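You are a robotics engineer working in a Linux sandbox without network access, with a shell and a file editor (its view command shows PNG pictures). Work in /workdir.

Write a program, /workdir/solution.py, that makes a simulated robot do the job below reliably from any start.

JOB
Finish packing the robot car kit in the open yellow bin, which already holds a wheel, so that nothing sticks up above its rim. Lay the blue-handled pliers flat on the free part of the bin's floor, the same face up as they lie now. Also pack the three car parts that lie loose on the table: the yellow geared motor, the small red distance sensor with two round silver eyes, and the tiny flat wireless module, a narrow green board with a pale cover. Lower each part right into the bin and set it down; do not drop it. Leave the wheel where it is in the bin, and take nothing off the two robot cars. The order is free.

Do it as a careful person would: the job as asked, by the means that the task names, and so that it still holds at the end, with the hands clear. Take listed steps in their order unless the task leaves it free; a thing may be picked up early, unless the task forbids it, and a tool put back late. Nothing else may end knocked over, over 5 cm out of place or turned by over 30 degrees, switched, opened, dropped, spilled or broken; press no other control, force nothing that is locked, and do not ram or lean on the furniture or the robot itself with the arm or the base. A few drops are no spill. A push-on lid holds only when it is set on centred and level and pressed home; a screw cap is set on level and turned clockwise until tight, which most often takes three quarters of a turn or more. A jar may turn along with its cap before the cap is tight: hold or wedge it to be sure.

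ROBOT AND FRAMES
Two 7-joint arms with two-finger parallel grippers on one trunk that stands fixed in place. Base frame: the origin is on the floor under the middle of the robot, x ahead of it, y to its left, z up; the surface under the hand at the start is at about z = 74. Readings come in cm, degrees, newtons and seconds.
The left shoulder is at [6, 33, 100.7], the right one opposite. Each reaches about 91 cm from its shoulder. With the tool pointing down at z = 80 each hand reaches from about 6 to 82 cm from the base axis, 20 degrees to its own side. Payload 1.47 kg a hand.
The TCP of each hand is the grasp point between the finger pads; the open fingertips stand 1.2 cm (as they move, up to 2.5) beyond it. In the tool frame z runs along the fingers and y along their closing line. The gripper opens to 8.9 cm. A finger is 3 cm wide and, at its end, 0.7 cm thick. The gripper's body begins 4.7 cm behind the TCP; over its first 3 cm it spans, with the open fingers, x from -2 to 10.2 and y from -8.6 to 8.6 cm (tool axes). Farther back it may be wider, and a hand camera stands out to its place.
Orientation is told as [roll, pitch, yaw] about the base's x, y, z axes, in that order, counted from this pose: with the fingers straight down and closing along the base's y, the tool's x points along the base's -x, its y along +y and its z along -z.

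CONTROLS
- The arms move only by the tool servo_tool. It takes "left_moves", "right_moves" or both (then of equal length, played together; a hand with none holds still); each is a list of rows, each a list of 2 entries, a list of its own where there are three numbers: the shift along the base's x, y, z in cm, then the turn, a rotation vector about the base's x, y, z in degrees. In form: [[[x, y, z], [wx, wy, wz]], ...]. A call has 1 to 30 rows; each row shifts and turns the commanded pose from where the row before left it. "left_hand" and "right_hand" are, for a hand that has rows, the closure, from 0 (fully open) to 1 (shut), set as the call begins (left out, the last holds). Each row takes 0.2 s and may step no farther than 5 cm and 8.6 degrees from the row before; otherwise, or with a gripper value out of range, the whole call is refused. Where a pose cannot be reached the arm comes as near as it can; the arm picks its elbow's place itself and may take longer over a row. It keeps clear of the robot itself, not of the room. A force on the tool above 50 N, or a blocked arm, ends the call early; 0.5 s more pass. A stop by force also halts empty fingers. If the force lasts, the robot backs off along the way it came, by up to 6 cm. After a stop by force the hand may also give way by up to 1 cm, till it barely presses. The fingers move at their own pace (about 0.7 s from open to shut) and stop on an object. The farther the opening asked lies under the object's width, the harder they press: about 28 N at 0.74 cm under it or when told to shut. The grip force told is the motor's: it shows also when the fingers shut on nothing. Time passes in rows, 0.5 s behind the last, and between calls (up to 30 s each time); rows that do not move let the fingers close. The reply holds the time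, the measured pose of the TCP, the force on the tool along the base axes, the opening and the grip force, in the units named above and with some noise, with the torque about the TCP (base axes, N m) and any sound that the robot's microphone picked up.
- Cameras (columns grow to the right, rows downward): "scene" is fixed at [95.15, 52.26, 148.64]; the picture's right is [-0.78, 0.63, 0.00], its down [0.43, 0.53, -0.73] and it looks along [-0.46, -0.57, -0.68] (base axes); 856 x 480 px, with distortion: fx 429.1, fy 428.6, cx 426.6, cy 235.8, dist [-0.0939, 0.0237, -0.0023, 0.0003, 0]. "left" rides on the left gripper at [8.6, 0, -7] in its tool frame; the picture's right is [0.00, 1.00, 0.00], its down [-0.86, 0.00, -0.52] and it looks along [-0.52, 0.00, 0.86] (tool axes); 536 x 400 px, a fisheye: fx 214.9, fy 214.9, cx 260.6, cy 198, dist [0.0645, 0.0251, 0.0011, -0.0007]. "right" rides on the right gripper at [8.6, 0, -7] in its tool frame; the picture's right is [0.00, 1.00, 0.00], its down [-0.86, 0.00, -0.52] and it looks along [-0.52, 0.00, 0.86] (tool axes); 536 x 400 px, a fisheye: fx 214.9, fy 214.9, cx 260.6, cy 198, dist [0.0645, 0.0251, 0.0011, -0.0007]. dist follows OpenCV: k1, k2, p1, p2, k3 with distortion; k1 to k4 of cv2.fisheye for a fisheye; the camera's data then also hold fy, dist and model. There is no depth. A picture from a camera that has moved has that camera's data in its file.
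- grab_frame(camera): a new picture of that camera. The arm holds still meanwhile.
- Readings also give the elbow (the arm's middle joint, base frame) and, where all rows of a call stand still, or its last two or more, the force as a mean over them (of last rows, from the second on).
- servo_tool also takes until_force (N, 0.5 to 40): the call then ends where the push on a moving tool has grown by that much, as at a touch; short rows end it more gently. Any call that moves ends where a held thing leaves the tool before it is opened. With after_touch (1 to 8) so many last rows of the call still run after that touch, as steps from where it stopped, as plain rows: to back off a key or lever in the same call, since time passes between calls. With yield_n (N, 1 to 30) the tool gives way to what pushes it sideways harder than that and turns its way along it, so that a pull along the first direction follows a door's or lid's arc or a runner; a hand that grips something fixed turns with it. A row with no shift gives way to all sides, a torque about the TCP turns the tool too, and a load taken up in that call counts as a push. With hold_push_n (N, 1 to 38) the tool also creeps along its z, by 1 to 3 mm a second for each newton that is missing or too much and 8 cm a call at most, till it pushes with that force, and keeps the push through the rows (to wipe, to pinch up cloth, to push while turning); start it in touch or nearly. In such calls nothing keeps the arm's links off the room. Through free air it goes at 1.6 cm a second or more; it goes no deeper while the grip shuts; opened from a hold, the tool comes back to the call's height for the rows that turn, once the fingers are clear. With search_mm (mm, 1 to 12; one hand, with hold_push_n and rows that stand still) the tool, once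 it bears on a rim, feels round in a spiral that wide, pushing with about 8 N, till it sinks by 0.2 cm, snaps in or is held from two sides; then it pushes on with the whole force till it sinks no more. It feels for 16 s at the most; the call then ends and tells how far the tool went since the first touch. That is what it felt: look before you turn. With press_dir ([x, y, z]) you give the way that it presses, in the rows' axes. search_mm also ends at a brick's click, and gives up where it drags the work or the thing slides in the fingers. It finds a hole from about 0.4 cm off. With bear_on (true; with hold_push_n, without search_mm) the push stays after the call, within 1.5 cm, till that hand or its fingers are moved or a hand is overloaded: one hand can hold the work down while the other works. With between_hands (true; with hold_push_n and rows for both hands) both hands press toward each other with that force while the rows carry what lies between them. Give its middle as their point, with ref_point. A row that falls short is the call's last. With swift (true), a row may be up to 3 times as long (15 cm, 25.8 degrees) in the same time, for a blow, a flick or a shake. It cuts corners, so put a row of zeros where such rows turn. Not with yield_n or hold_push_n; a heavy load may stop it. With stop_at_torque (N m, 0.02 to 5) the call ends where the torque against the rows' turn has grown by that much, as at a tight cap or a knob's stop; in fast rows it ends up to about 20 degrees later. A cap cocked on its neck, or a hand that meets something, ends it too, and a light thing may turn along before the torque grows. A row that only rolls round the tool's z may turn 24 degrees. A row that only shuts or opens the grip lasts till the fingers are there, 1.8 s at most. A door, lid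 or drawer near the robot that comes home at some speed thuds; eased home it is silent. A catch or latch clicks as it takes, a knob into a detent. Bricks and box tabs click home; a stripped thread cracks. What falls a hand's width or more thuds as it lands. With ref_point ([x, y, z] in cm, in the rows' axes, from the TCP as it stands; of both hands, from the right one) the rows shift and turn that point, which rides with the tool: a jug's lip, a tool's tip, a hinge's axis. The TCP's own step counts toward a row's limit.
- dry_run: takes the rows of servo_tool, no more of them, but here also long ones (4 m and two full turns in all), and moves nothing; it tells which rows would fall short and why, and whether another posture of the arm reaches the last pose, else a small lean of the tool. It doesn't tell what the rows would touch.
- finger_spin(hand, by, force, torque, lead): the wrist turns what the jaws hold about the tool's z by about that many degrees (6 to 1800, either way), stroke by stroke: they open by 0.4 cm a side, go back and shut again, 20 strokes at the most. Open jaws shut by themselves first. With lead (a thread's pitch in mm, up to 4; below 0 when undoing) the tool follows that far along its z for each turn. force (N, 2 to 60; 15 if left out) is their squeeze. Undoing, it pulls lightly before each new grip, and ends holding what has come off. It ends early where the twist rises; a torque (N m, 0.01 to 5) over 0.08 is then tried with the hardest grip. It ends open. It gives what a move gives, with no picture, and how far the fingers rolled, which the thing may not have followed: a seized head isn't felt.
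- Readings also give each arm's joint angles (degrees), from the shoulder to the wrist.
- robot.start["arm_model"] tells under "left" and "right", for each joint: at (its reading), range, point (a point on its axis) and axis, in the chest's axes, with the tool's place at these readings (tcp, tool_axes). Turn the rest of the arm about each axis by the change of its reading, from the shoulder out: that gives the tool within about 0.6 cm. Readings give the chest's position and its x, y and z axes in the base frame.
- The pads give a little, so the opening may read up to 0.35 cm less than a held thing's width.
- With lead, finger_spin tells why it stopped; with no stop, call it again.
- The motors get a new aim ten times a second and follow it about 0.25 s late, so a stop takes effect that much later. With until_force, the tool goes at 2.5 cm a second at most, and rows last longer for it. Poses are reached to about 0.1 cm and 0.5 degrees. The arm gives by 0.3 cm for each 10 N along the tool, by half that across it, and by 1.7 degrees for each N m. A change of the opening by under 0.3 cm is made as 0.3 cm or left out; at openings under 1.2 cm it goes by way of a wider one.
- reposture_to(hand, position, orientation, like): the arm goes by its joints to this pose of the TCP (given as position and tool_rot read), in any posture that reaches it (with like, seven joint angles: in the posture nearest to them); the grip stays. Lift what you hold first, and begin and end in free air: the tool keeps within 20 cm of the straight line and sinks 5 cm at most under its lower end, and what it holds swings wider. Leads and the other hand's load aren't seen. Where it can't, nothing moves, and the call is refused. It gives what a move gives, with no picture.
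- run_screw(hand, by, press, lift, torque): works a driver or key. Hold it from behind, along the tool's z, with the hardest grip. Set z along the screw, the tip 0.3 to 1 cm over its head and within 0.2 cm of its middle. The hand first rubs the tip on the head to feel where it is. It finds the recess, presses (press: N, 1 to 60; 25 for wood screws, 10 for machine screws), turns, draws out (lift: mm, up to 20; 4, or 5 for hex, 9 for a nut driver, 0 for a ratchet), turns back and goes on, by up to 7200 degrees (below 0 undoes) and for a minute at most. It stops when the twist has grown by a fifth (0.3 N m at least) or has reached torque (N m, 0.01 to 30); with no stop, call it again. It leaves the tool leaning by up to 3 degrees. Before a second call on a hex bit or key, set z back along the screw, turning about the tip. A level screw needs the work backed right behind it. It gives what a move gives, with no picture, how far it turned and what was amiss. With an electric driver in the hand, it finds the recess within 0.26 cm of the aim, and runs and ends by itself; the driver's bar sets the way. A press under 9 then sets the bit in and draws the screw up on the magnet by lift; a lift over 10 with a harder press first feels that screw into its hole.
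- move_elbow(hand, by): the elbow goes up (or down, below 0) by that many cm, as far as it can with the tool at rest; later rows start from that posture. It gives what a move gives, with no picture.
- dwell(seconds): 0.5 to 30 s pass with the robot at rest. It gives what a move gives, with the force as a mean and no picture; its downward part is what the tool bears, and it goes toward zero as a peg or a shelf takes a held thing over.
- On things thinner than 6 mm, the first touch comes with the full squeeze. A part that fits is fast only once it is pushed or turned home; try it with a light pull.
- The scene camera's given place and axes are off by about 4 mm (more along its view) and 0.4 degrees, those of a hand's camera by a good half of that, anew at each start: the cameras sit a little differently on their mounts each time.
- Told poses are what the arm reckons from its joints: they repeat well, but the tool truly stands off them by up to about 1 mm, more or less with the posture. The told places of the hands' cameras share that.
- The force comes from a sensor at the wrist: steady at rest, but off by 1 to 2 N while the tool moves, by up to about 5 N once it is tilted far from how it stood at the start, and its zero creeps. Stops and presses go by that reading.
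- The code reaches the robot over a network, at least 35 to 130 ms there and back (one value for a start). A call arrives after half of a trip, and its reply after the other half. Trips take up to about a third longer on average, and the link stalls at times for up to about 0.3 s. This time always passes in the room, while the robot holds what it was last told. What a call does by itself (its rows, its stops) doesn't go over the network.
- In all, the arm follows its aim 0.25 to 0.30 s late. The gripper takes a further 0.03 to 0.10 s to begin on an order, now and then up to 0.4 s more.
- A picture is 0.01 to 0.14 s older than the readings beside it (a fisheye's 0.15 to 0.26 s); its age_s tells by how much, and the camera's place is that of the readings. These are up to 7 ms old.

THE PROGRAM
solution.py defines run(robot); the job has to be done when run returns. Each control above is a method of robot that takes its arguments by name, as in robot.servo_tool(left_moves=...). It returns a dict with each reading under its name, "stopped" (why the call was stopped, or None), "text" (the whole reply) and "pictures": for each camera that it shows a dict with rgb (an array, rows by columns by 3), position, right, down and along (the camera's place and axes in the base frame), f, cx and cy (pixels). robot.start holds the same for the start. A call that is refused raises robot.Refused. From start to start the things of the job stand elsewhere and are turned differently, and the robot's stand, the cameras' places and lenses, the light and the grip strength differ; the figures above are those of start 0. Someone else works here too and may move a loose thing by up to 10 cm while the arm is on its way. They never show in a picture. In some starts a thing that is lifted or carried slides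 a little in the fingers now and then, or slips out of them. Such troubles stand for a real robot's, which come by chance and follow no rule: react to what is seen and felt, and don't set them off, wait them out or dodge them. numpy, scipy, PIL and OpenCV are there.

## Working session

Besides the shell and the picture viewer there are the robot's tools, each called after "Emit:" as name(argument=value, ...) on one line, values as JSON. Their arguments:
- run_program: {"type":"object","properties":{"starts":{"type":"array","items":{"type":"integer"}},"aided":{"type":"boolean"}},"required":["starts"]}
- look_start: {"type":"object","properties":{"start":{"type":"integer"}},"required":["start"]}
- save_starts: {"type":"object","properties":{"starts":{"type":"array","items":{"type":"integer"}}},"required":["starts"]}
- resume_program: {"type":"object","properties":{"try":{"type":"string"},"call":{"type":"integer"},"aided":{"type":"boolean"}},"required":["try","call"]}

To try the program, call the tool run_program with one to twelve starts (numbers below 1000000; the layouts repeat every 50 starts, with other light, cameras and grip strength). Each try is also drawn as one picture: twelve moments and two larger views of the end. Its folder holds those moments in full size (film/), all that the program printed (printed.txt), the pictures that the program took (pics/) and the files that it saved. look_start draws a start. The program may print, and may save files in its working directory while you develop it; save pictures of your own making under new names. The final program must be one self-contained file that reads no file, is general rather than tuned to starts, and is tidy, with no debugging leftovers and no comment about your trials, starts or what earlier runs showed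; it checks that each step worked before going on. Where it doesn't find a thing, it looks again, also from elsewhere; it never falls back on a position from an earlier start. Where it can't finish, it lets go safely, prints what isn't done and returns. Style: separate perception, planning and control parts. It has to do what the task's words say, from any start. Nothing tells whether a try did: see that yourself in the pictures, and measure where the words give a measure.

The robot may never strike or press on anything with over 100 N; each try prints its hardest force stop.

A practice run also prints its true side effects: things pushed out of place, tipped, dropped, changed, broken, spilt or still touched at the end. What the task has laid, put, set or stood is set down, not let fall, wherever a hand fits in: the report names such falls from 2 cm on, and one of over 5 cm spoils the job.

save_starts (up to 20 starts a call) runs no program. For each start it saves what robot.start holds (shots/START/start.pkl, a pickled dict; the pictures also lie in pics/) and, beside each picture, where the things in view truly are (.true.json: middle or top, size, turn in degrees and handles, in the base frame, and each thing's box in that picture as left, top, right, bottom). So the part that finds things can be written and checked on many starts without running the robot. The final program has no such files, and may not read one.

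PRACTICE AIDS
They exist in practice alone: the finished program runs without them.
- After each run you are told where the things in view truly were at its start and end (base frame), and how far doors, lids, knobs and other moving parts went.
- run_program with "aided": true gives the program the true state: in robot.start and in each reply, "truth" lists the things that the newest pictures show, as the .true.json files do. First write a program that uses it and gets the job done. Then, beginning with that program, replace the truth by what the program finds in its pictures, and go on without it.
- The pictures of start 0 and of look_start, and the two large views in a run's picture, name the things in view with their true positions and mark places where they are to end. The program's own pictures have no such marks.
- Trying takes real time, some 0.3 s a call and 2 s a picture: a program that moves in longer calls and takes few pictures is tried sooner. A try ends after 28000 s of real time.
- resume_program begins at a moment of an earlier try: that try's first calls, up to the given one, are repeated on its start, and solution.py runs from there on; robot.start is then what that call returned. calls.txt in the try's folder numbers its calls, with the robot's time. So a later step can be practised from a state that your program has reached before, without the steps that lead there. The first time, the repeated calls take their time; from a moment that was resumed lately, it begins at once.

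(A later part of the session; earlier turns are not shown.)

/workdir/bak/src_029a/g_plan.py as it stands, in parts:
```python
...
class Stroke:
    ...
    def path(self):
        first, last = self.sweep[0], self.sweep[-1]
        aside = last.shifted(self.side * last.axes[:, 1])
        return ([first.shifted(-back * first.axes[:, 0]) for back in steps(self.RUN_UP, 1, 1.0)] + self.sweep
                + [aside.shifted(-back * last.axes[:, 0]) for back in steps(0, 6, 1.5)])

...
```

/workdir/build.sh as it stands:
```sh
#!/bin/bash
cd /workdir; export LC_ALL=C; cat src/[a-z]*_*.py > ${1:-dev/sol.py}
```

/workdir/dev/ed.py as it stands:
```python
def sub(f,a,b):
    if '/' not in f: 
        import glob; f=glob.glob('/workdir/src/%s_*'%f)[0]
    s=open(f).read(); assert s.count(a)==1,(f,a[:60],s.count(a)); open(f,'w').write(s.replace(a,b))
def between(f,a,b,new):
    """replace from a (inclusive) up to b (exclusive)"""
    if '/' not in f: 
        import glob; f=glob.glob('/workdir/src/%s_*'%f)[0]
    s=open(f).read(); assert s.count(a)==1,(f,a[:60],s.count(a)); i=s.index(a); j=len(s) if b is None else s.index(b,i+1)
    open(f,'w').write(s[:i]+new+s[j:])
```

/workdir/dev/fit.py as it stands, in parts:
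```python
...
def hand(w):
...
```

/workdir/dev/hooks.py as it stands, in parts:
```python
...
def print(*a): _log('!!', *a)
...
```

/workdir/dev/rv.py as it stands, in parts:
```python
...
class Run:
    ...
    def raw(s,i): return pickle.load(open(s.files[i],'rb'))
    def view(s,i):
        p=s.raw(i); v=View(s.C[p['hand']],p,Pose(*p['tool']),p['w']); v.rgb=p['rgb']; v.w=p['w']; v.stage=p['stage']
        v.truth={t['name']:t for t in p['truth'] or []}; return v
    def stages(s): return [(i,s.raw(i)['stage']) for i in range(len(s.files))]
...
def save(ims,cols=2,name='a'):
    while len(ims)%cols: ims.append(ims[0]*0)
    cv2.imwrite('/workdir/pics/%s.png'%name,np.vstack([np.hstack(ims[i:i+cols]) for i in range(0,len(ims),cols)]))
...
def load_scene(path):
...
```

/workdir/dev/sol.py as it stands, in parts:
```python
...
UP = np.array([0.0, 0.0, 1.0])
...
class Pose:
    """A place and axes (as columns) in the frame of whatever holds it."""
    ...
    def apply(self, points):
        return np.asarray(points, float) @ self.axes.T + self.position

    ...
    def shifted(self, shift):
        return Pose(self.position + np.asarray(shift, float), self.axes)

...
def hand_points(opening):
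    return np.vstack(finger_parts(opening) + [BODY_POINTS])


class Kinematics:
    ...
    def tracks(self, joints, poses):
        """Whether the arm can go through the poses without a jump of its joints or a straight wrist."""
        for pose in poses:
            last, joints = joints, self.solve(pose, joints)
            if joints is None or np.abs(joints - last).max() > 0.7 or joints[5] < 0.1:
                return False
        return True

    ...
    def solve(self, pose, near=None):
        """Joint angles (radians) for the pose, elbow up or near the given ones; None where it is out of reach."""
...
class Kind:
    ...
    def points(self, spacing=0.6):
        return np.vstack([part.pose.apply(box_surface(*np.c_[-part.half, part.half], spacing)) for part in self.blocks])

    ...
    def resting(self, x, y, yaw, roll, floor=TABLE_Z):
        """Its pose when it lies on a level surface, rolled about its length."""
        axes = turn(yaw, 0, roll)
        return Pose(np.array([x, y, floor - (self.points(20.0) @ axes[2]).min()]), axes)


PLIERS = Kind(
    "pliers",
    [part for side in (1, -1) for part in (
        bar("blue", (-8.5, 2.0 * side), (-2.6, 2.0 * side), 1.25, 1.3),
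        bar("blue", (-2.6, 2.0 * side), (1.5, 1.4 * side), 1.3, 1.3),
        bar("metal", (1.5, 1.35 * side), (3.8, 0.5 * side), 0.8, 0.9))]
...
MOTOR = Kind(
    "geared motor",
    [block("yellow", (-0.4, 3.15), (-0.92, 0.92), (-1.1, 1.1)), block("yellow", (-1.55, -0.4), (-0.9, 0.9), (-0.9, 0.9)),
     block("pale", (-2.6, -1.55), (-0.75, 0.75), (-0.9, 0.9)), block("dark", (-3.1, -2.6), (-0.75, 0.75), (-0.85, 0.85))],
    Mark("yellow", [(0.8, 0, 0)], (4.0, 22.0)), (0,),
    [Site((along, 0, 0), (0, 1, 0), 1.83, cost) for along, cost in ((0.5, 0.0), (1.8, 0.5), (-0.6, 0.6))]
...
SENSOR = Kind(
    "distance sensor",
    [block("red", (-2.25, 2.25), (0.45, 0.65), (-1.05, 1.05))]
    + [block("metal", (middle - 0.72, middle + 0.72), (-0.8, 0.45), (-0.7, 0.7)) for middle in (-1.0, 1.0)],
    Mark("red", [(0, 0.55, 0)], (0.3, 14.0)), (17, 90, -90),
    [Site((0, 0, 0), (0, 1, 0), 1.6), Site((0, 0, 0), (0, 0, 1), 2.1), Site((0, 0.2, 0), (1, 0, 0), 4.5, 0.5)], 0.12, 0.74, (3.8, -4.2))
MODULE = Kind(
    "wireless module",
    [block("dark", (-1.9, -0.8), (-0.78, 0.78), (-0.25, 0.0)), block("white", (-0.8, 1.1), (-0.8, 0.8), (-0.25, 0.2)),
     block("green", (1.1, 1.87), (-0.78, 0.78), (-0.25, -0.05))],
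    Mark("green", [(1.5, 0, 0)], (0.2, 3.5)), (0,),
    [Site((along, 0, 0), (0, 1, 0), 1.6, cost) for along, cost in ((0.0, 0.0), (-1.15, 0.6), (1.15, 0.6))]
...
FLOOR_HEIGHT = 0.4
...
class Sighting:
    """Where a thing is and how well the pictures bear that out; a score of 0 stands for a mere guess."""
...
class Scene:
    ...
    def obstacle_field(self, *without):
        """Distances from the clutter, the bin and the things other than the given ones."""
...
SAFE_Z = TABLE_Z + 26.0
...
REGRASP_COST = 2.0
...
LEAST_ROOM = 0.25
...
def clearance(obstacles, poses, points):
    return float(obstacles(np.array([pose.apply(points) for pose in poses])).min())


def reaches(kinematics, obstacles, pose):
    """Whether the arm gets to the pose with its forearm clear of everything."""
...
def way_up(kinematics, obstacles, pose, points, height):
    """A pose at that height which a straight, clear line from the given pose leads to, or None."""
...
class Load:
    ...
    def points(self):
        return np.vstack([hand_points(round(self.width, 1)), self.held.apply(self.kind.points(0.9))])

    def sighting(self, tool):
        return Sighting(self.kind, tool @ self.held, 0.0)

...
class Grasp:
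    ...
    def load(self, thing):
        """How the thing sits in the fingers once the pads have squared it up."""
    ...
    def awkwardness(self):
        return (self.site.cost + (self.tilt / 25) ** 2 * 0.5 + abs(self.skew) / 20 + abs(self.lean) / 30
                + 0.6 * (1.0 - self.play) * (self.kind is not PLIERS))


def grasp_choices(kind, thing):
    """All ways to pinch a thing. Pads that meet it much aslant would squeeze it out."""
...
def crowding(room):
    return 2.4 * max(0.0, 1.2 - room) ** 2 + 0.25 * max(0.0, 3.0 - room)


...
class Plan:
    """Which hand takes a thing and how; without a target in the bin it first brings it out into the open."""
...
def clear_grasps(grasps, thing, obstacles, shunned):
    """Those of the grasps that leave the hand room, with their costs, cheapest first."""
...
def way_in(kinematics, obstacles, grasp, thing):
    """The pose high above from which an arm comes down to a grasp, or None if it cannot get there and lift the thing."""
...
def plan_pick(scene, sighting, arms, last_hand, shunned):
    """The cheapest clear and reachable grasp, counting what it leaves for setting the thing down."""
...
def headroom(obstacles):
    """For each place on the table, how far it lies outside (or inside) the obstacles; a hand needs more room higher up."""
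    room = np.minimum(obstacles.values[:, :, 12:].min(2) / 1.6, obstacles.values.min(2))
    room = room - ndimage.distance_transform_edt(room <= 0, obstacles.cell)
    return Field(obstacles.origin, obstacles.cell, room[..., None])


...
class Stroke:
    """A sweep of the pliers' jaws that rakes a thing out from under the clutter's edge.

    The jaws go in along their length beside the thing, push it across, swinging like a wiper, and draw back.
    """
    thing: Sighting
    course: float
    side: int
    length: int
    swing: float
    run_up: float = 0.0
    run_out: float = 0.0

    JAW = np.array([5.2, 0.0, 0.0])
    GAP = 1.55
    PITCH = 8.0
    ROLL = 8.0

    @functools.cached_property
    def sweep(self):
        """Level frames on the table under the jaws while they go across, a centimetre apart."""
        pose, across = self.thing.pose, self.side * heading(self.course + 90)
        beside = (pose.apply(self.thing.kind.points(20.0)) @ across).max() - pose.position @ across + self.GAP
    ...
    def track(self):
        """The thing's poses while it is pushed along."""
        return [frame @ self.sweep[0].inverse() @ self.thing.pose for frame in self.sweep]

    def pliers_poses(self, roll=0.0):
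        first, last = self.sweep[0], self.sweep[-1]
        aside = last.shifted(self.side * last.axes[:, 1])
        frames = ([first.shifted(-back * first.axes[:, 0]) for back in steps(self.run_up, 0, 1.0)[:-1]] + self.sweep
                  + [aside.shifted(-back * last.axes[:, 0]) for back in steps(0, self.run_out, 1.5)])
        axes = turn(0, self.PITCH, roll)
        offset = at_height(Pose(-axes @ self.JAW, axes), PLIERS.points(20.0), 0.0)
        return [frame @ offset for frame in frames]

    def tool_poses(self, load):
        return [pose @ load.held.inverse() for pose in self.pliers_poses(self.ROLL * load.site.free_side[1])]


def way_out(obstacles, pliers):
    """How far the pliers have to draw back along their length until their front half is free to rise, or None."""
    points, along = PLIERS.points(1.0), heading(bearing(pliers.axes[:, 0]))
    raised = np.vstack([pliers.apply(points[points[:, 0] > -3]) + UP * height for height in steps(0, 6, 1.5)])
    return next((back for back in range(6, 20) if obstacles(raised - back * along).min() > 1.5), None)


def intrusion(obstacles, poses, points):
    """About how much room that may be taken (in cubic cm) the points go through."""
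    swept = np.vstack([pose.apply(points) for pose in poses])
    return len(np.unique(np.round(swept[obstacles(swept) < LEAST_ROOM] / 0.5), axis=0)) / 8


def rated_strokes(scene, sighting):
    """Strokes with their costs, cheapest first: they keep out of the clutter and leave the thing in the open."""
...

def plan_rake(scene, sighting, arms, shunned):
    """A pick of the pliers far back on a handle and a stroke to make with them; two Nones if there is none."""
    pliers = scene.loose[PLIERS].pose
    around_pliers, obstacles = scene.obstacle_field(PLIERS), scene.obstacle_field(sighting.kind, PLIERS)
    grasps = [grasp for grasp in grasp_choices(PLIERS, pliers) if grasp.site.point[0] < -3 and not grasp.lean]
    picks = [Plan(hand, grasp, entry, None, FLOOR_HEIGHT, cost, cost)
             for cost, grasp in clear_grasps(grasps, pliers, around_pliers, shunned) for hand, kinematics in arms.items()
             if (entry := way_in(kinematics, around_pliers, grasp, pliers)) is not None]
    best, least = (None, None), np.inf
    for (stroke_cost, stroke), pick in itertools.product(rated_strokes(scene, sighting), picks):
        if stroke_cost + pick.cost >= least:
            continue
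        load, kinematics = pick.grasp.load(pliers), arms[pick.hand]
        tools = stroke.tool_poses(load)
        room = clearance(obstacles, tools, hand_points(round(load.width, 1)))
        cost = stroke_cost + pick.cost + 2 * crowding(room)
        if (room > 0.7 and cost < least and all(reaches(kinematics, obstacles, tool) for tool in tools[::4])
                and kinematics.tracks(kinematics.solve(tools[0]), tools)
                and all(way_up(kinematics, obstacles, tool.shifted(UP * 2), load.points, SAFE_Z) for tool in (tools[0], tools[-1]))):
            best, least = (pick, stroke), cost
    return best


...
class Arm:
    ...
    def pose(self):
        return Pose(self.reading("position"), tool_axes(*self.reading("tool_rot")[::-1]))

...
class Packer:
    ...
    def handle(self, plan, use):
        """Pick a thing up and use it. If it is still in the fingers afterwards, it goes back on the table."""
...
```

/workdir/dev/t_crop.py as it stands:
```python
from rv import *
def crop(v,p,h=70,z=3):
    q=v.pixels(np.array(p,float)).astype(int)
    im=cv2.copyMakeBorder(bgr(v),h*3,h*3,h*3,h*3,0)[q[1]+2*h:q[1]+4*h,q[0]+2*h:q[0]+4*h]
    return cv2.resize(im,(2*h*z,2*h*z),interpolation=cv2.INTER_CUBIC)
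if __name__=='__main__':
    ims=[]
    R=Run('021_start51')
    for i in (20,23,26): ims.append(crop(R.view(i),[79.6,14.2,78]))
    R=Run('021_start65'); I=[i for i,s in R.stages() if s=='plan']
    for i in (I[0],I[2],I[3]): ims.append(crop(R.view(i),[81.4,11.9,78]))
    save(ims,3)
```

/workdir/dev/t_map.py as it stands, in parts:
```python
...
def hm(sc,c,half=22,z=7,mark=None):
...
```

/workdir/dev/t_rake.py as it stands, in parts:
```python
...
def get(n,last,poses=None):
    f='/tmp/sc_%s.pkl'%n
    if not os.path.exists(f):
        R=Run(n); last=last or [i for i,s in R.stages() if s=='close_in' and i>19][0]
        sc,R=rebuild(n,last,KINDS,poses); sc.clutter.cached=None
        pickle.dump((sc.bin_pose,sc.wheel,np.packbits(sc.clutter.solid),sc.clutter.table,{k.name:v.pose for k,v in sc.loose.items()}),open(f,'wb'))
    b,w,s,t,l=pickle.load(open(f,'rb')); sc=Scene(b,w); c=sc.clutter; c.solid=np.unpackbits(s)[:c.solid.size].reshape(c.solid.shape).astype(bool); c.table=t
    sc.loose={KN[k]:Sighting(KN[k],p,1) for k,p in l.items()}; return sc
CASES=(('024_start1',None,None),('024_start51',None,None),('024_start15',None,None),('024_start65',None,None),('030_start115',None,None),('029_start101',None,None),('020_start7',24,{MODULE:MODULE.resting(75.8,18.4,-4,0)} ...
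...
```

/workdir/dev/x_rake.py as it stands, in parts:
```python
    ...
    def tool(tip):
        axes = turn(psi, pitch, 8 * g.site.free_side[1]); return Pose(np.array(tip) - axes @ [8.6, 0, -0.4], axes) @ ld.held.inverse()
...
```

View /workdir/pics/a.png

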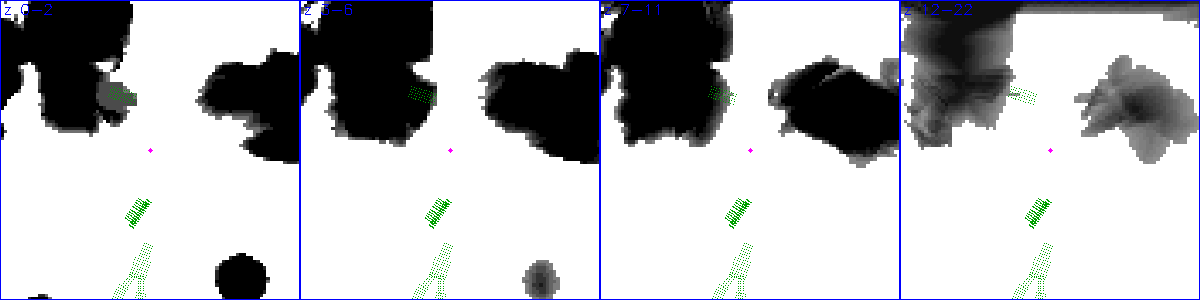

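```bash
cd /workdir/dev && cat > t_28.py <<'E'
from rv import *
from t_map import hm
import collections
sc,K,tools,joints,loads=load_scene('035_start28/scene077.gz')
m=sc.loose[MODULE]; del sc.loose[SENSOR]
t=time.time(); RS=rated_strokes(sc,m); print(len(RS),time.time()-t,[(round(float(c),1),s.course,s.side,s.length,s.swing,s.run_up,s.run_out) for c,s in RS[:12]])
p,s=plan_rake(sc,m,K,[]); mark=None
if p:
        g=p.grasp; ld=g.load(sc.loose[PLIERS].pose); ob=sc.obstacle_field(MODULE,PLIERS)
        print('   ',p.hand,g.site.point,g.flip,g.tilt,'|',s.course,s.side,s.length,s.swing,s.run_up,s.run_out,'intr %.0f'%intrusion(ob,s.pliers_poses(),PLIERS.points()),'end',s.track[-1].position,'room %.1f'%headroom(ob)(s.track[-1].position),'hand %.1f'%clearance(ob,s.tool_poses(ld),hand_points(1.4)))
        T=s.tool_poses(ld); mark=np.vstack([T[k].apply(ld.points) for k in (0,s.run_up,s.run_up+s.length)])
        sc.loose[MODULE]=Sighting(MODULE,s.track[-1],1); pp=plan_pick(sc,sc.loose[MODULE],K,'left',[]); print('    then',pp and (round(pp.strain,1),pp.grasp.tilt,pp.target is None))
save(hm(sc,m.pose.position-[8,4,0],22,mark=mark),4)
E
python t_28.py
```

```text
39 1.311028003692627 [(19.2, 40, -1, 15, 40, 15, 6), (19.3, 30, -1, 15, 60, 9, 6), (19.5, 60, 1, 6, 20, 9, 9), (20.1, 40, 1, 6, 0, 9, 8), (20.2, 40, -1, 12, 40, 15, 7), (20.5, 50, 1, 6, 20, 8, 7), (21.2, 0, 1, 15, 60, 13, 6), (21.2, -10, 1, 15, 60, 14, 6), (21.2, 30, 1, 6, 0, 10, 8), (21.4, 50, 1, 9, 20, 8, 14), (21.7, 20, -1, 12, 60, 6, 7), (21.8, 30, -1, 15, 40, 9, 7)]
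```

View /workdir/pics/a.png

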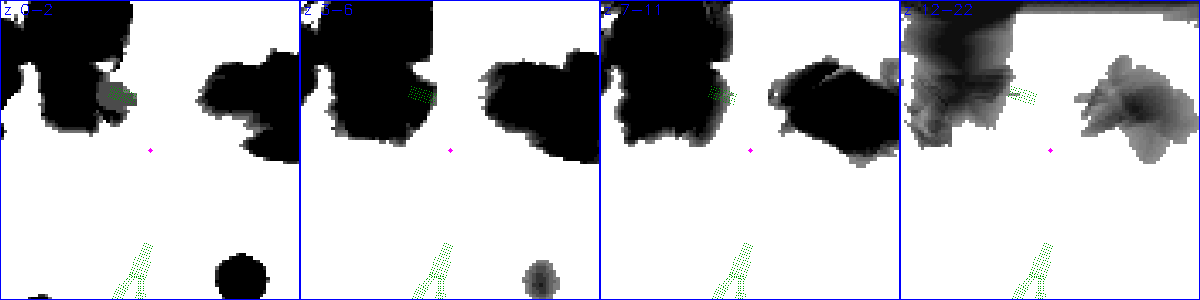

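```bash
cd /workdir/dev && cat > t_28.py <<'E'
from rv import *
from t_map import hm
sc,K,tools,joints,loads=load_scene('035_start28/scene077.gz')
m=sc.loose[MODULE]; del sc.loose[SENSOR]
pliers=sc.loose[PLIERS].pose; ob=sc.obstacle_field(MODULE,PLIERS); HR=headroom(ob)
grasps=[g for g in grasp_choices(PLIERS,pliers) if g.site.point[0]<-3 and not g.lean and abs(g.tilt)<=48]
L=[(g,g.load(pliers)) for g in grasps]
for jaw in (5.2,6.2,7.0):
    Stroke.JAW=np.array([jaw,0,0]); out=[]
    for course,side,(length,swing) in itertools.product(range(-40,91,10),(1,-1),[(l,s) for l in (3,4,6,9,12) for s in (-20,0,20,40) if s<=7*l]):
        s=Stroke(m,course,side,length,swing); rooms=HR(np.array([p.position for p in s.track]))
        if rooms[-1]<1.0: continue
        P=s.pliers_poses(); s.run_up=s.run_out=5
        r,g=max(((clearance(ob,s.tool_poses(ld)[::2],hand_points(1.4)),g) for g,ld in L),key=lambda a:a[0])
        pts=PLIERS.points()
        out.append((r,course,side,length,swing,'g',g.site.point[1],g.flip,g.tilt,'end',s.track[-1].position[:2].round(1),'room %.1f'%rooms[-1],'intr %.0f'%intrusion(ob,s.pliers_poses(),pts),'back %.1f'%clearance(ob,s.pliers_poses(),pts[pts[:,0]<-3])))
    out.sort(key=lambda a:-a[0]); print(jaw,len(out))
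    for o in out[:9]: print('  %.2f'%o[0],*o[1:])
E
python t_28.py
```

```text
5.2 146
  2.38 20 -1 12 40 g 1.92 1 48 end [71.5 21. ] room 2.0 intr 54 back 3.3
  2.36 50 1 4 20 g 1.92 1 48 end [82.7  9.9] room 1.2 intr 32 back 3.7
  2.20 30 1 4 0 g 1.92 -1 -30 end [83.1 10.3] room 1.1 intr 43 back 4.0
  2.18 40 1 6 20 g 1.92 -1 -30 end [83.  8.] room 1.0 intr 38 back 3.8
  2.09 20 1 4 20 g -1.92 -1 -30 end [80.4  9.6] room 1.4 intr 49 back 2.5
  1.99 40 1 4 20 g 1.92 -1 -30 end [82.   9.7] room 1.3 intr 37 back 4.2
  1.98 20 1 6 40 g -1.92 1 40 end [78.3  7.9] room 1.1 intr 48 back 1.9
  1.98 10 -1 12 40 g 1.92 1 48 end [72.8 22.6] room 1.2 intr 70 back 4.3
  1.82 30 1 6 0 g 1.92 1 48 end [84.1  8.6] room 1.7 intr 43 back 2.4
6.2 146
  3.09 30 1 4 0 g 1.92 -1 -30 end [83.1 10.3] room 1.1 intr 32 back 4.4
  3.06 40 1 6 20 g 1.92 1 48 end [83.  8.] room 1.0 intr 26 back 4.5
  3.04 20 -1 12 40 g 1.92 1 48 end [71.5 21. ] room 2.0 intr 39 back 3.9
  2.90 10 -1 12 40 g 1.92 1 40 end [72.8 22.6] room 1.2 intr 52 back 5.2
  2.86 40 1 4 20 g 1.92 -1 -30 end [82.   9.7] room 1.3 intr 27 back 5.1
  2.80 20 1 4 20 g -1.92 1 40 end [80.4  9.6] room 1.4 intr 36 back 3.4
  2.68 50 1 4 20 g 1.92 1 48 end [82.7  9.9] room 1.2 intr 23 back 4.2
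  2.62 20 1 6 40 g -1.92 1 48 end [78.3  7.9] room 1.1 intr 34 back 2.8
  2.43 30 1 6 0 g 1.92 1 48 end [84.1  8.6] room 1.7 intr 32 back 2.9
7.0 146
  3.81 40 1 6 20 g 1.92 1 48 end [83.  8.] room 1.0 intr 20 back 4.8
  3.65 30 1 4 0 g 1.92 -1 -30 end [83.1 10.3] room 1.1 intr 24 back 4.8
  3.64 20 -1 12 40 g 1.92 1 48 end [71.5 21. ] room 2.0 intr 28 back 4.2
  3.62 10 -1 12 40 g 1.92 1 40 end [72.8 22.6] room 1.2 intr 38 back 5.8
  3.60 40 1 4 20 g 1.92 -1 -30 end [82.   9.7] room 1.3 intr 20 back 5.7
  3.38 20 1 4 20 g -1.92 1 40 end [80.4  9.6] room 1.4 intr 29 back 4.1
  3.11 50 1 4 20 g 1.92 1 48 end [82.7  9.9] room 1.2 intr 18 back 4.6
  2.98 20 1 6 40 g -1.92 1 30 end [78.3  7.9] room 1.1 intr 27 back 3.4
  2.93 30 1 6 0 g 1.92 1 48 end [84.1  8.6] room 1.7 intr 25 back 3.2
```

```bash
cd /workdir/dev && cat > t_order.py <<'E'
from rv import *
import sys
sc,K,tools,joints,loads=load_scene('035_start28/scene077.gz')
N={'w':MODULE,'p':PLIERS,'m':MOTOR,'s':SENSOR}
for order in sys.argv[1:]:
    rng=np.random.default_rng(1)
    for trial in range(4):
        sc.packed={}; sc.loose={}; out=''
        yaws={k:rng.uniform(0,360) for k in 'wpms'}
        for c in order:
            k=N[c]; pose=k.resting(56,11,yaws[c],k.rolls[0]); s=Sighting(k,pose,1)
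            p=plan_pick(sc,s,K,'left',[])
            if p is None or p.target is None: out+=' | %s %s'%(c,p and 'FETCH'); continue
            sc.packed[k]=p.target@p.grasp.load(pose).held
            out+=' | %s %.1f L%.1f (%.1f %.1f)'%(c,p.cost-p.strain,p.level,*sc.packed[k].position[:2])
        print(order,out,flush=True)
E
(python t_order.py wpms swpm > /tmp/o1 & python t_order.py mswp mwps > /tmp/o2; wait); cat /tmp/o1 /tmp/o2
```

```text
wpms  | w 1.1 L0.4 (3.3 -7.7) | p 1.3 L0.4 (-2.9 -1.3) | m 0.9 L0.4 (3.2 -0.5) | s 0.5 L0.4 (2.8 -4.1)
wpms  | w 1.1 L0.4 (3.3 -7.7) | p 1.4 L0.4 (-2.9 -1.4) | m 0.9 L0.4 (3.2 -0.4) | s 0.5 L0.4 (3.1 -4.1)
wpms  | w 1.1 L0.4 (3.3 -7.7) | p 1.3 L0.4 (-2.9 -1.3) | m 0.9 L0.4 (3.2 -0.5) | s 0.5 L0.4 (2.8 -4.1)
wpms  | w 1.1 L0.4 (3.3 -7.7) | p 1.3 L0.4 (-2.9 -1.3) | m 0.9 L0.4 (3.3 -0.5) | s 0.5 L0.4 (2.8 -4.1)
swpm  | s 0.5 L0.4 (3.7 -4.2) | w 1.3 L0.4 (2.0 -7.8) | p 1.3 L0.4 (-2.9 -1.3) | m 0.8 L0.4 (3.2 -0.8)
swpm  | s 0.6 L0.4 (3.6 -4.1) | w 1.3 L0.4 (2.0 -7.8) | p 1.4 L0.4 (-2.9 -1.3) | m 0.8 L0.4 (3.2 -0.8)
swpm  | s 0.5 L0.4 (3.7 -4.2) | w 1.3 L0.4 (2.0 -7.8) | p 1.3 L0.4 (-2.9 -1.3) | m 0.8 L0.4 (3.2 -0.8)
swpm  | s 0.5 L0.4 (3.8 -4.3) | w 1.4 L0.4 (2.0 -8.1) | p 1.3 L0.4 (-2.9 -1.3) | m 0.8 L0.4 (3.3 -0.5)
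mswp  | m 0.7 L0.4 (3.0 -0.4) | s 0.5 L0.4 (3.7 -4.2) | w 1.3 L0.4 (2.0 -7.8) | p 1.3 L0.4 (-3.1 -1.7)
mswp  | m 0.7 L0.4 (3.0 -0.4) | s 0.6 L0.4 (3.6 -4.1) | w 1.3 L0.4 (2.0 -7.8) | p 1.3 L0.4 (-3.1 -1.4)
mswp  | m 0.7 L0.4 (3.0 -0.4) | s 0.5 L0.4 (3.7 -4.2) | w 1.3 L0.4 (2.0 -7.8) | p 1.3 L0.4 (-3.1 -1.7)
mswp  | m 0.7 L0.4 (3.0 -0.4) | s 0.5 L0.4 (3.7 -4.2) | w 1.3 L0.4 (2.0 -7.8) | p 1.3 L0.4 (-3.1 -1.7)
mwps  | m 0.7 L0.4 (3.0 -0.4) | w 1.1 L0.4 (3.3 -7.7) | p 1.6 L0.4 (-3.1 -1.7) | s 0.5 L0.4 (2.8 -4.1)
mwps  | m 0.7 L0.4 (3.0 -0.4) | w 1.1 L0.4 (3.3 -7.7) | p 1.6 L0.4 (-3.1 -1.7) | s 0.5 L0.4 (3.1 -4.1)
mwps  | m 0.7 L0.4 (3.0 -0.4) | w 1.1 L0.4 (3.3 -7.7) | p 1.6 L0.4 (-3.1 -1.7) | s 0.5 L0.4 (3.1 -4.1)
mwps  | m 0.7 L0.4 (3.0 -0.4) | w 1.1 L0.4 (3.3 -7.7) | p 1.6 L0.4 (-3.1 -1.7) | s 0.5 L0.4 (3.1 -4.1)
```

```bash
cd /workdir/dev && cat > t_nose.py <<'E'
from rv import *
from t_crop import crop
C=[]
for n,b in (('030_start107',(31,15)),('028_start57',(31,15)),('026_start7',(31,15)),('035_start28',(31,15))):
    R=Run(n)
    for i,s in R.stages():
        r=R.raw(i); p=np.array(r['position'])
        d=np.array([b[0]+48,b[1]+6,75])-p
        if np.linalg.norm(d)<34 and d[0]>5: C.append((np.degrees(np.arcsin(-d[2]/np.linalg.norm(d))),n,i,np.linalg.norm(d),R))
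C.sort(key=lambda c:c[0]); print([(round(c[0]),c[1],c[2],round(c[3])) for c in C[:12]])
ims=[]
for c in C[:12:2]:
    v=c[4].view(c[2]); im=crop(v,[79,21,76],105,2); ims.append((255*(im/255.)**0.6).astype(np.uint8))
save(ims,3)
E
python t_nose.py
```

```text
[(24, '026_start7', 48, 32), (25, '026_start7', 49, 30), (25, '028_start57', 46, 31), (26, '030_start107', 47, 31), (26, '030_start107', 48, 29), (26, '028_start57', 47, 29), (34, '030_start107', 28, 34), (34, '028_start57', 28, 34), (35, '026_start7', 30, 28), (35, '035_start28', 22, 31), (35, '028_start57', 29, 28), (35, '030_start107', 29, 28)]
```

View /workdir/pics/a.png

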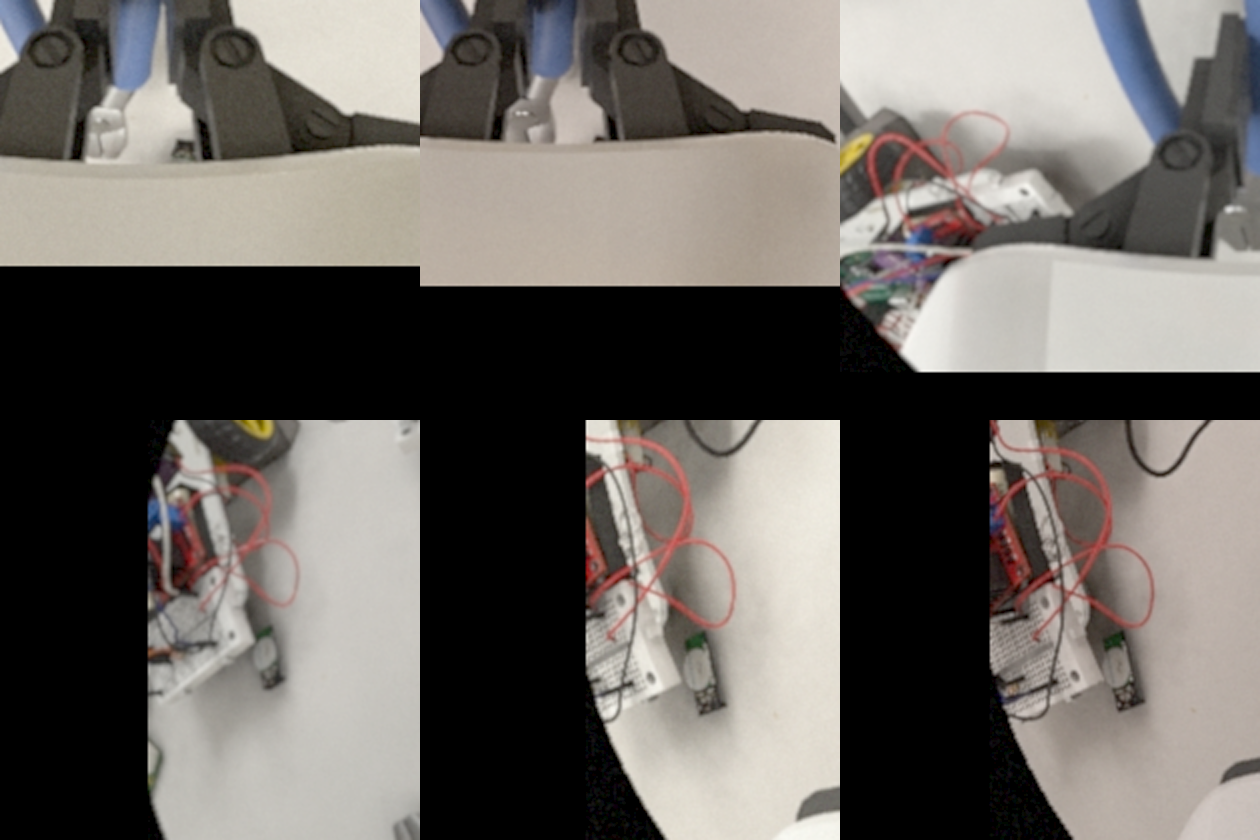

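```bash
cd /workdir/dev && cat > t_names.py <<'E'
from rv import *
seen={}
for n in ('030_start107','028_start57','026_start7','030_start115','032_start101','026_start15','028_start65'):
    for f in sorted(glob.glob('/workdir/runs/%s/v*.pkl'%n))[:40]:
        r=pickle.load(open(f,'rb'))
        if not r['scene'] : continue
        b=r['scene']['bin'][0]
        for t in r['truth'] or []:
            c=t.get('centre') or t.get('top')
            if c and 40<c[0]-b[0]<75 and -8<c[1]-b[1]<20 and t['name'] not in seen and 'wire' not in t['name']: seen[t['name']]=(np.round(np.array(c)-[b[0],b[1],74],1),t.get('size'),t.get('yaw'),t.get('foot_top_z'))
for k,v in seen.items(): print(k,*v)
E
python t_names.py
```

```text
propped car motor driver [49.5  3.5  7.9] [4.3, 4.3, 2.6] -85.0 [80.0, 83.7]
flat data plug [48.8 17.3  1.4] [1.5, 0.7, 2.4] 36.0 [75.1, 75.8]
upload button [44.  18.1  1.1] None None None
battery [50.7  5.3  6.1] [1.5, 5.0, 1.4] -92.0 [78.7, 81.4]
caster fork [48.   5.3  2.9] None None None
caster wheel [49.5  5.2  1.2] None None None
run button [64.8  4.9 10.7] None None None
propped car battery clip [56.7  2.3  7.8] [2.4, 1.3, 0.6] 19.0 [80.8, 82.7]
single-board computer [45.1 19.4  1. ] [8.7, 5.6, 2.0] -58.0 [74.0, 75.9]
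indicator light [51.6 15.5  2. ] [0.6, 0.6, 2.2] -60.0 [74.9, 77.1]
```

```bash
cd /workdir; cd dev && cat > t_rake2.py <<'E'
from t_rake import *
import sys
CASES2=[(n,l,p,MODULE) for n,l,p in CASES]+[('033_start21',None,None,MODULE),('033_start26',None,None,SENSOR),('035_start29',None,None,MODULE),('035_start28',21,None,MODULE)]
if __name__=='__main__':
  for n,last,poses,kind in CASES2[int(sys.argv[1])::2]:
    sc=get(n,last,poses); m=sc.loose[kind]; t=time.time(); b=sc.bin_pose.position
    if kind is MODULE and n=='035_start28': del sc.loose[SENSOR]
    p,s=plan_rake(sc,m,K,[]); out='%s %s '%(n[4:],(m.pose.position-b)[:2].round(1))
    if p:
        g=p.grasp; ld=g.load(sc.loose[PLIERS].pose); ob=sc.obstacle_field(kind,PLIERS); H=headroom(ob)
        rooms=H(np.array([q.position for q in s.track])); pts=np.vstack([q.apply(PLIERS.points()) for q in s.pliers_poses()])
        out+='%s v%+.0f f%d t%d %s| c%d s%d l%d sw%d j%s up%d out%d'%(p.hand[0],g.site.point[1],g.flip,g.tilt,'' if p.entry else 'MOVE ',s.course,s.side,s.length,s.swing,getattr(s,'jaw',''),s.run_up,s.run_out)
        out+=' | rooms %.1f min %.1f end %.1f pl %.1f intr %.0f hand %.1f caster %.1f end %s'%(rooms[0],rooms.min(),rooms[-1],H(pts).min(),intrusion(ob,s.pliers_poses(),PLIERS.points()),clearance(ob,s.tool_poses(ld),hand_points(1.4)),np.linalg.norm((pts-b)[:,:2]-[49,5.3],axis=1).min(),(s.track[-1].position-b)[:2].round(1))
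    print(out,'%.0fs'%(time.time()-t),flush=True)
E
(python t_rake2.py 0 > /tmp/o1 & python t_rake2.py 1 > /tmp/o2; wait); cat /tmp/o1 /tmp/o2
```

```text
start1 [48.7 -0.8] l v-2 f1 t30 | c0 s1 l15 sw60 j up12 out6 | rooms -2.2 min -2.2 end 3.1 pl -5.4 intr 39 hand 1.2 caster 2.6 end [ 39.1 -11.8] 6s
start15 [50.4 -3. ] l v+2 f1 t48 | c20 s-1 l15 sw60 j up9 out6 | rooms -1.4 min -2.6 end 3.7 pl -5.3 intr 30 hand 1.4 caster 2.4 end [36.8  3. ] 4s
start115 [50.3 -3. ] l v-2 f1 t30 | c0 s1 l15 sw60 j up13 out6 | rooms -1.3 min -1.3 end 2.5 pl -4.8 intr 47 hand 0.9 caster 3.6 end [ 39.8 -13.5] 4s
start7 [44.7  3.4] l v+2 f1 t30 | c40 s-1 l15 sw60 j up8 out6 | rooms -2.5 min -2.5 end 6.2 pl -6.2 intr 42 hand 2.4 caster 1.2 end [29.9  4.6] 9s
start26 [37.  -0.3] l v+2 f1 t30 | c10 s-1 l9 sw40 j up8 out6 | rooms 2.1 min 2.0 end 5.1 pl -0.3 intr 0 hand 3.6 caster 10.4 end [30.2  6. ] 10s
start28 [50.  -1.3]  5s
start51 [48.5 -0.6] l v+2 f-1 t-20 | c30 s-1 l15 sw60 j up7 out6 | rooms -2.3 min -3.0 end 5.2 pl -5.7 intr 28 hand 0.9 caster 1.9 end [34.3  3.4] 5s
start65 [50.4 -3. ] l v+2 f1 t48 | c20 s-1 l15 sw60 j up9 out6 | rooms -1.4 min -2.6 end 3.6 pl -5.2 intr 30 hand 1.0 caster 2.3 end [36.8  3.1] 5s
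start101 [48.6 -0.6] l v+2 f-1 t-20 | c30 s-1 l15 sw60 j up7 out6 | rooms -2.3 min -2.8 end 5.1 pl -5.7 intr 28 hand 0.8 caster 1.9 end [34.3  3.3] 4s
start21 [50.8 -4.7] l v+2 f1 t30 | c10 s-1 l15 sw60 j up8 out7 | rooms 0.9 min -2.9 end 2.2 pl -5.7 intr 41 hand 0.8 caster 1.6 end [39.3  4.4] 3s
start29 [47.5 -9.1] l v-2 f1 t30 | c-30 s1 l15 sw60 j up11 out6 | rooms 0.3 min -0.8 end 5.8 pl -3.4 intr 0 hand 0.7 caster 7.2 end [ 33.  -12.7] 5s
```

```bash
cd /workdir && grep -H "RAKE\|car moved" runs/0{26,27,28,29,30,32,33}_*/log.txt | sed 's/\/log.txt:\[[^]]*\] !!//; s/runs\///' | awk '/RAKE/{printf "%s ", $0} /car moved/{print $4}'
```

```text
026_start1 RAKE tilt -13 course 20 side -1 len 15 swing 60 to [66.7 20.9] 0.0/0.0
026_start15 RAKE tilt -22 course 20 side -1 len 15 swing 60 to [67.9 18.1] 0.0/0.0
026_start15 RAKE tilt -2 course 10 side -1 len 12 swing 60 to [66.1 26.5] 0.0/0.0
026_start15 RAKE tilt -12 course -10 side 1 len 15 swing 60 to [66.1 15.7] 0.0/0.0
026_start7 RAKE tilt 7 course 10 side -1 len 15 swing 60 to [64.5 27.6] 0.0/0.0
028_start51 RAKE tilt 23 course 20 side 1 len 6 swing 60 to [75.4  9.3] 0.0/0.0
028_start57 RAKE tilt 7 course 10 side -1 len 12 swing 60 to [66.3 25.4] 0.0/0.0
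028_start65 RAKE tilt 40 course 20 side -1 len 15 swing 60 to [67.9 18.1] 0.0/0.0
029_start101 RAKE tilt 22 course 0 side 1 len 15 swing 60 to [69.9  3.4] 0.0/0.0
030_start107 RAKE tilt 7 course 10 side -1 len 15 swing 60 to [64.5 27.4] 0.0/0.0
030_start115 RAKE tilt 23 course 0 side 1 len 15 swing 60 to [71.   1.5] 7.0/1.3
032_start101 RAKE tilt -12 course 30 side -1 len 15 swing 60 to [65.3 18.4] 0.0/0.0
032_start115 RAKE tilt 40 course 20 side -1 len 15 swing 60 to [67.9 18. ] 0.0/0.0
033_start21 RAKE tilt 22 course 10 side -1 len 15 swing 60 to [70.4 19.4] 0.0/0.0
033_start26 RAKE tilt 22 course 10 side -1 len 9 swing 40 to [81.2 11. ] 0.0/0.0
```

```bash
cd /workdir && cat > /tmp/e.py <<'E'
import sys; sys.path.insert(0,'/workdir/dev')
from ed import *
sub('g','''    The jaws go in along their length beside the thing, push it across, swinging like a wiper, and draw back.
    """
    thing: Sighting
    course: float
    side: int
''','''    The jaws go in along their length beside the thing, push it across, swinging like a wiper, and draw back.
    They meet it at `contact` ahead of the pliers' middle.
    """
    thing: Sighting
    course: float
    side: int
    contact: float
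''')
sub('g','    JAW = np.array([5.2, 0.0, 0.0])\n','')
sub('g','Pose(-axes @ self.JAW, axes)','Pose(-self.contact * axes[:, 0], axes)')
between('g','def intrusion(','def plan_rake(','''def intrusion(obstacles, room, poses, points):
    """About how much room that may be taken (in cubic cm) the points go through; it counts the more, the deeper it lies."""
    swept = np.vstack([pose.apply(points) for pose in poses])
    cells = 0.5 * np.unique(np.round(swept[obstacles(swept) < LEAST_ROOM] / 0.5), axis=0)
    return (0.5 + (np.minimum(room(cells), 0) / 4) ** 4).sum() / 8 if len(cells) else 0.0


def rated_strokes(scene, sighting):
    """Strokes with their costs, cheapest first: they keep out of the clutter and leave the thing in the open."""
    obstacles = scene.obstacle_field(sighting.kind, PLIERS)
    room, points = headroom(obstacles), PLIERS.points()
    rated = []
    shapes = [(length, swing) for length in (6, 9, 12, 15) for swing in (0, 20, 40, 60) if swing <= 5 * length]
    for course, side, contact, shape in itertools.product(range(-90, 91, 10), (1, -1), (5.2, 6.2), shapes):
        stroke = Stroke(sighting, course, side, contact, *shape)
        rooms = room(np.array([pose.position for pose in stroke.track]))
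        if rooms[-1] < max(rooms[0], 0) + 1.0:
            continue
        pliers = stroke.pliers_poses()
        stroke.run_up, stroke.run_out = way_out(obstacles, pliers[0]), way_out(obstacles, pliers[-1])
        if stroke.run_up is None or stroke.run_out is None:
            continue
        pliers = stroke.pliers_poses()
        if clearance(obstacles, pliers[::2], points[points[:, 0] < -3]) > LEAST_ROOM:
            cost = (0.1 * intrusion(obstacles, room, pliers, points)
                    + 0.2 * intrusion(obstacles, room, stroke.track, sighting.kind.points())
                    + 1.5 * (rooms[0] - rooms.min()) + 0.2 * max(0.0, 6.0 - rooms[-1]) ** 2 + 2.0 * (contact - 5.2)
                    + 0.1 * stroke.length + 0.01 * stroke.swing + 0.15 * stroke.track[-1].position[0])
            rated.append((cost, stroke))
    return sorted(rated, key=lambda item: item[0])


''')
between('g','def plan_rake(',None,'''def rake_picks(scene, arms, shunned):
    """Picks of the pliers far back on a handle. Those without an entry have no room where the pliers lie now."""
    pliers, obstacles = scene.loose[PLIERS].pose, scene.obstacle_field(PLIERS)
    grasps = [grasp for grasp in grasp_choices(PLIERS, pliers) if grasp.site.point[0] < -3 and not grasp.lean and grasp.tilt < 50]
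    costs = {id(grasp): cost for cost, grasp in clear_grasps(grasps, pliers, obstacles, shunned)}
    for grasp, (hand, kinematics) in itertools.product(grasps, arms.items()):
        entry = way_in(kinematics, obstacles, grasp, pliers) if id(grasp) in costs else None
        cost = costs[id(grasp)] if entry else grasp.awkwardness() + 2 * REGRASP_COST
        yield Plan(hand, grasp, entry, None, FLOOR_HEIGHT, cost, cost)


def plan_rake(scene, sighting, arms, shunned):
    """A pick of the pliers and a stroke to make with them; two Nones if there is none."""
    obstacles = scene.obstacle_field(sighting.kind, PLIERS)
    picks = [(pick, pick.grasp.load(scene.loose[PLIERS].pose)) for pick in rake_picks(scene, arms, shunned)]
    best, least = (None, None), np.inf
    for (stroke_cost, stroke), (pick, load) in itertools.product(rated_strokes(scene, sighting), picks):
        if stroke_cost + pick.cost >= least:
            continue
        kinematics, tools = arms[pick.hand], stroke.tool_poses(load)
        room = clearance(obstacles, tools, hand_points(round(load.width, 1)))
        cost = stroke_cost + pick.cost + 2 * crowding(room)
        if (room > 0.7 and cost < least and all(reaches(kinematics, obstacles, tool) for tool in tools[::4])
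                and kinematics.tracks(kinematics.solve(tools[0]), tools)
                and all(way_up(kinematics, obstacles, tool.shifted(UP * 2), load.points, SAFE_Z) for tool in (tools[0], tools[-1]))):
            best, least = (pick, stroke), cost
    return best
''')
sub('/workdir/dev/t_rake2.py',"getattr(s,'jaw','')","s.contact")
sub('/workdir/dev/t_rake2.py',"intrusion(ob,s.pliers_poses()","intrusion(ob,H,s.pliers_poses()")
sub('/workdir/dev/t_rake2.py',"if kind is MODULE and n=='035_start28': del sc.loose[SENSOR]","if kind is MODULE: sc.loose.pop(SENSOR,None)")
E
python /tmp/e.py; ./build.sh; cd dev; (python t_rake2.py 0 > /tmp/o1 & python t_rake2.py 1 > /tmp/o2; wait); cat /tmp/o1 /tmp/o2
```

```text
start1 [48.7 -0.8] l v+2 f-1 t-20 | c30 s-1 l15 sw60 j6.2 up6 out6 | rooms -2.2 min -2.9 end 5.1 pl -4.8 intr 16 hand 1.1 caster 2.9 end [34.5  3.2] 5s
start15 [50.4 -3. ] l v+2 f-1 t-30 | c20 s-1 l15 sw60 j6.2 up8 out6 | rooms -1.4 min -2.6 end 3.7 pl -4.4 intr 14 hand 1.3 caster 3.4 end [36.8  3. ] 6s
start115 [50.3 -3. ] l v+2 f-1 t-30 | c20 s-1 l15 sw60 j6.2 up8 out6 | rooms -1.3 min -2.5 end 3.7 pl -4.4 intr 15 hand 1.4 caster 3.4 end [36.7  3. ] 6s
start7 [44.7  3.4] l v+2 f-1 t0 | c30 s-1 l15 sw60 j6.2 up7 out6 | rooms -2.5 min -2.5 end 5.5 pl -5.1 intr 26 hand 1.4 caster 2.5 end [30.5  7.3] 5s
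start26 [37.  -0.3] l v+2 f1 t30 | c10 s-1 l9 sw40 j5.2 up8 out6 | rooms 2.1 min 2.0 end 5.1 pl -0.3 intr 0 hand 3.6 caster 10.4 end [30.2  6. ] 12s
start28 [50.  -1.3] l v+2 f1 t20 | c20 s-1 l12 sw60 j6.2 up6 out6 | rooms -2.5 min -3.4 end 2.2 pl -5.1 intr 23 hand 0.7 caster 2.7 end [38.7  2.9] 7s
start51 [48.5 -0.6] l v+2 f-1 t-20 | c30 s-1 l15 sw60 j6.2 up6 out6 | rooms -2.3 min -3.0 end 5.2 pl -4.9 intr 15 hand 1.4 caster 2.9 end [34.3  3.4] 6s
start65 [50.4 -3. ] l v+2 f-1 t-30 | c20 s-1 l15 sw60 j6.2 up8 out6 | rooms -1.4 min -2.6 end 3.6 pl -4.4 intr 15 hand 1.4 caster 3.3 end [36.8  3.1] 7s
start101 [48.6 -0.6] l v+2 f-1 t-20 | c30 s-1 l15 sw60 j6.2 up6 out6 | rooms -2.3 min -2.8 end 5.1 pl -4.8 intr 15 hand 1.3 caster 2.9 end [34.3  3.3] 6s
start21 [50.8 -4.7] l v-2 f1 t30 | c-10 s1 l15 sw60 j6.2 up13 out6 | rooms 0.9 min -0.9 end 3.1 pl -3.0 intr 12 hand 1.1 caster 4.7 end [ 39.  -13.5] 3s
start29 [47.5 -9.1] l v-2 f1 t30 | c-30 s1 l15 sw60 j5.2 up11 out6 | rooms 0.3 min -0.8 end 5.8 pl -3.4 intr 0 hand 0.7 caster 7.2 end [ 33.  -12.7] 6s
```

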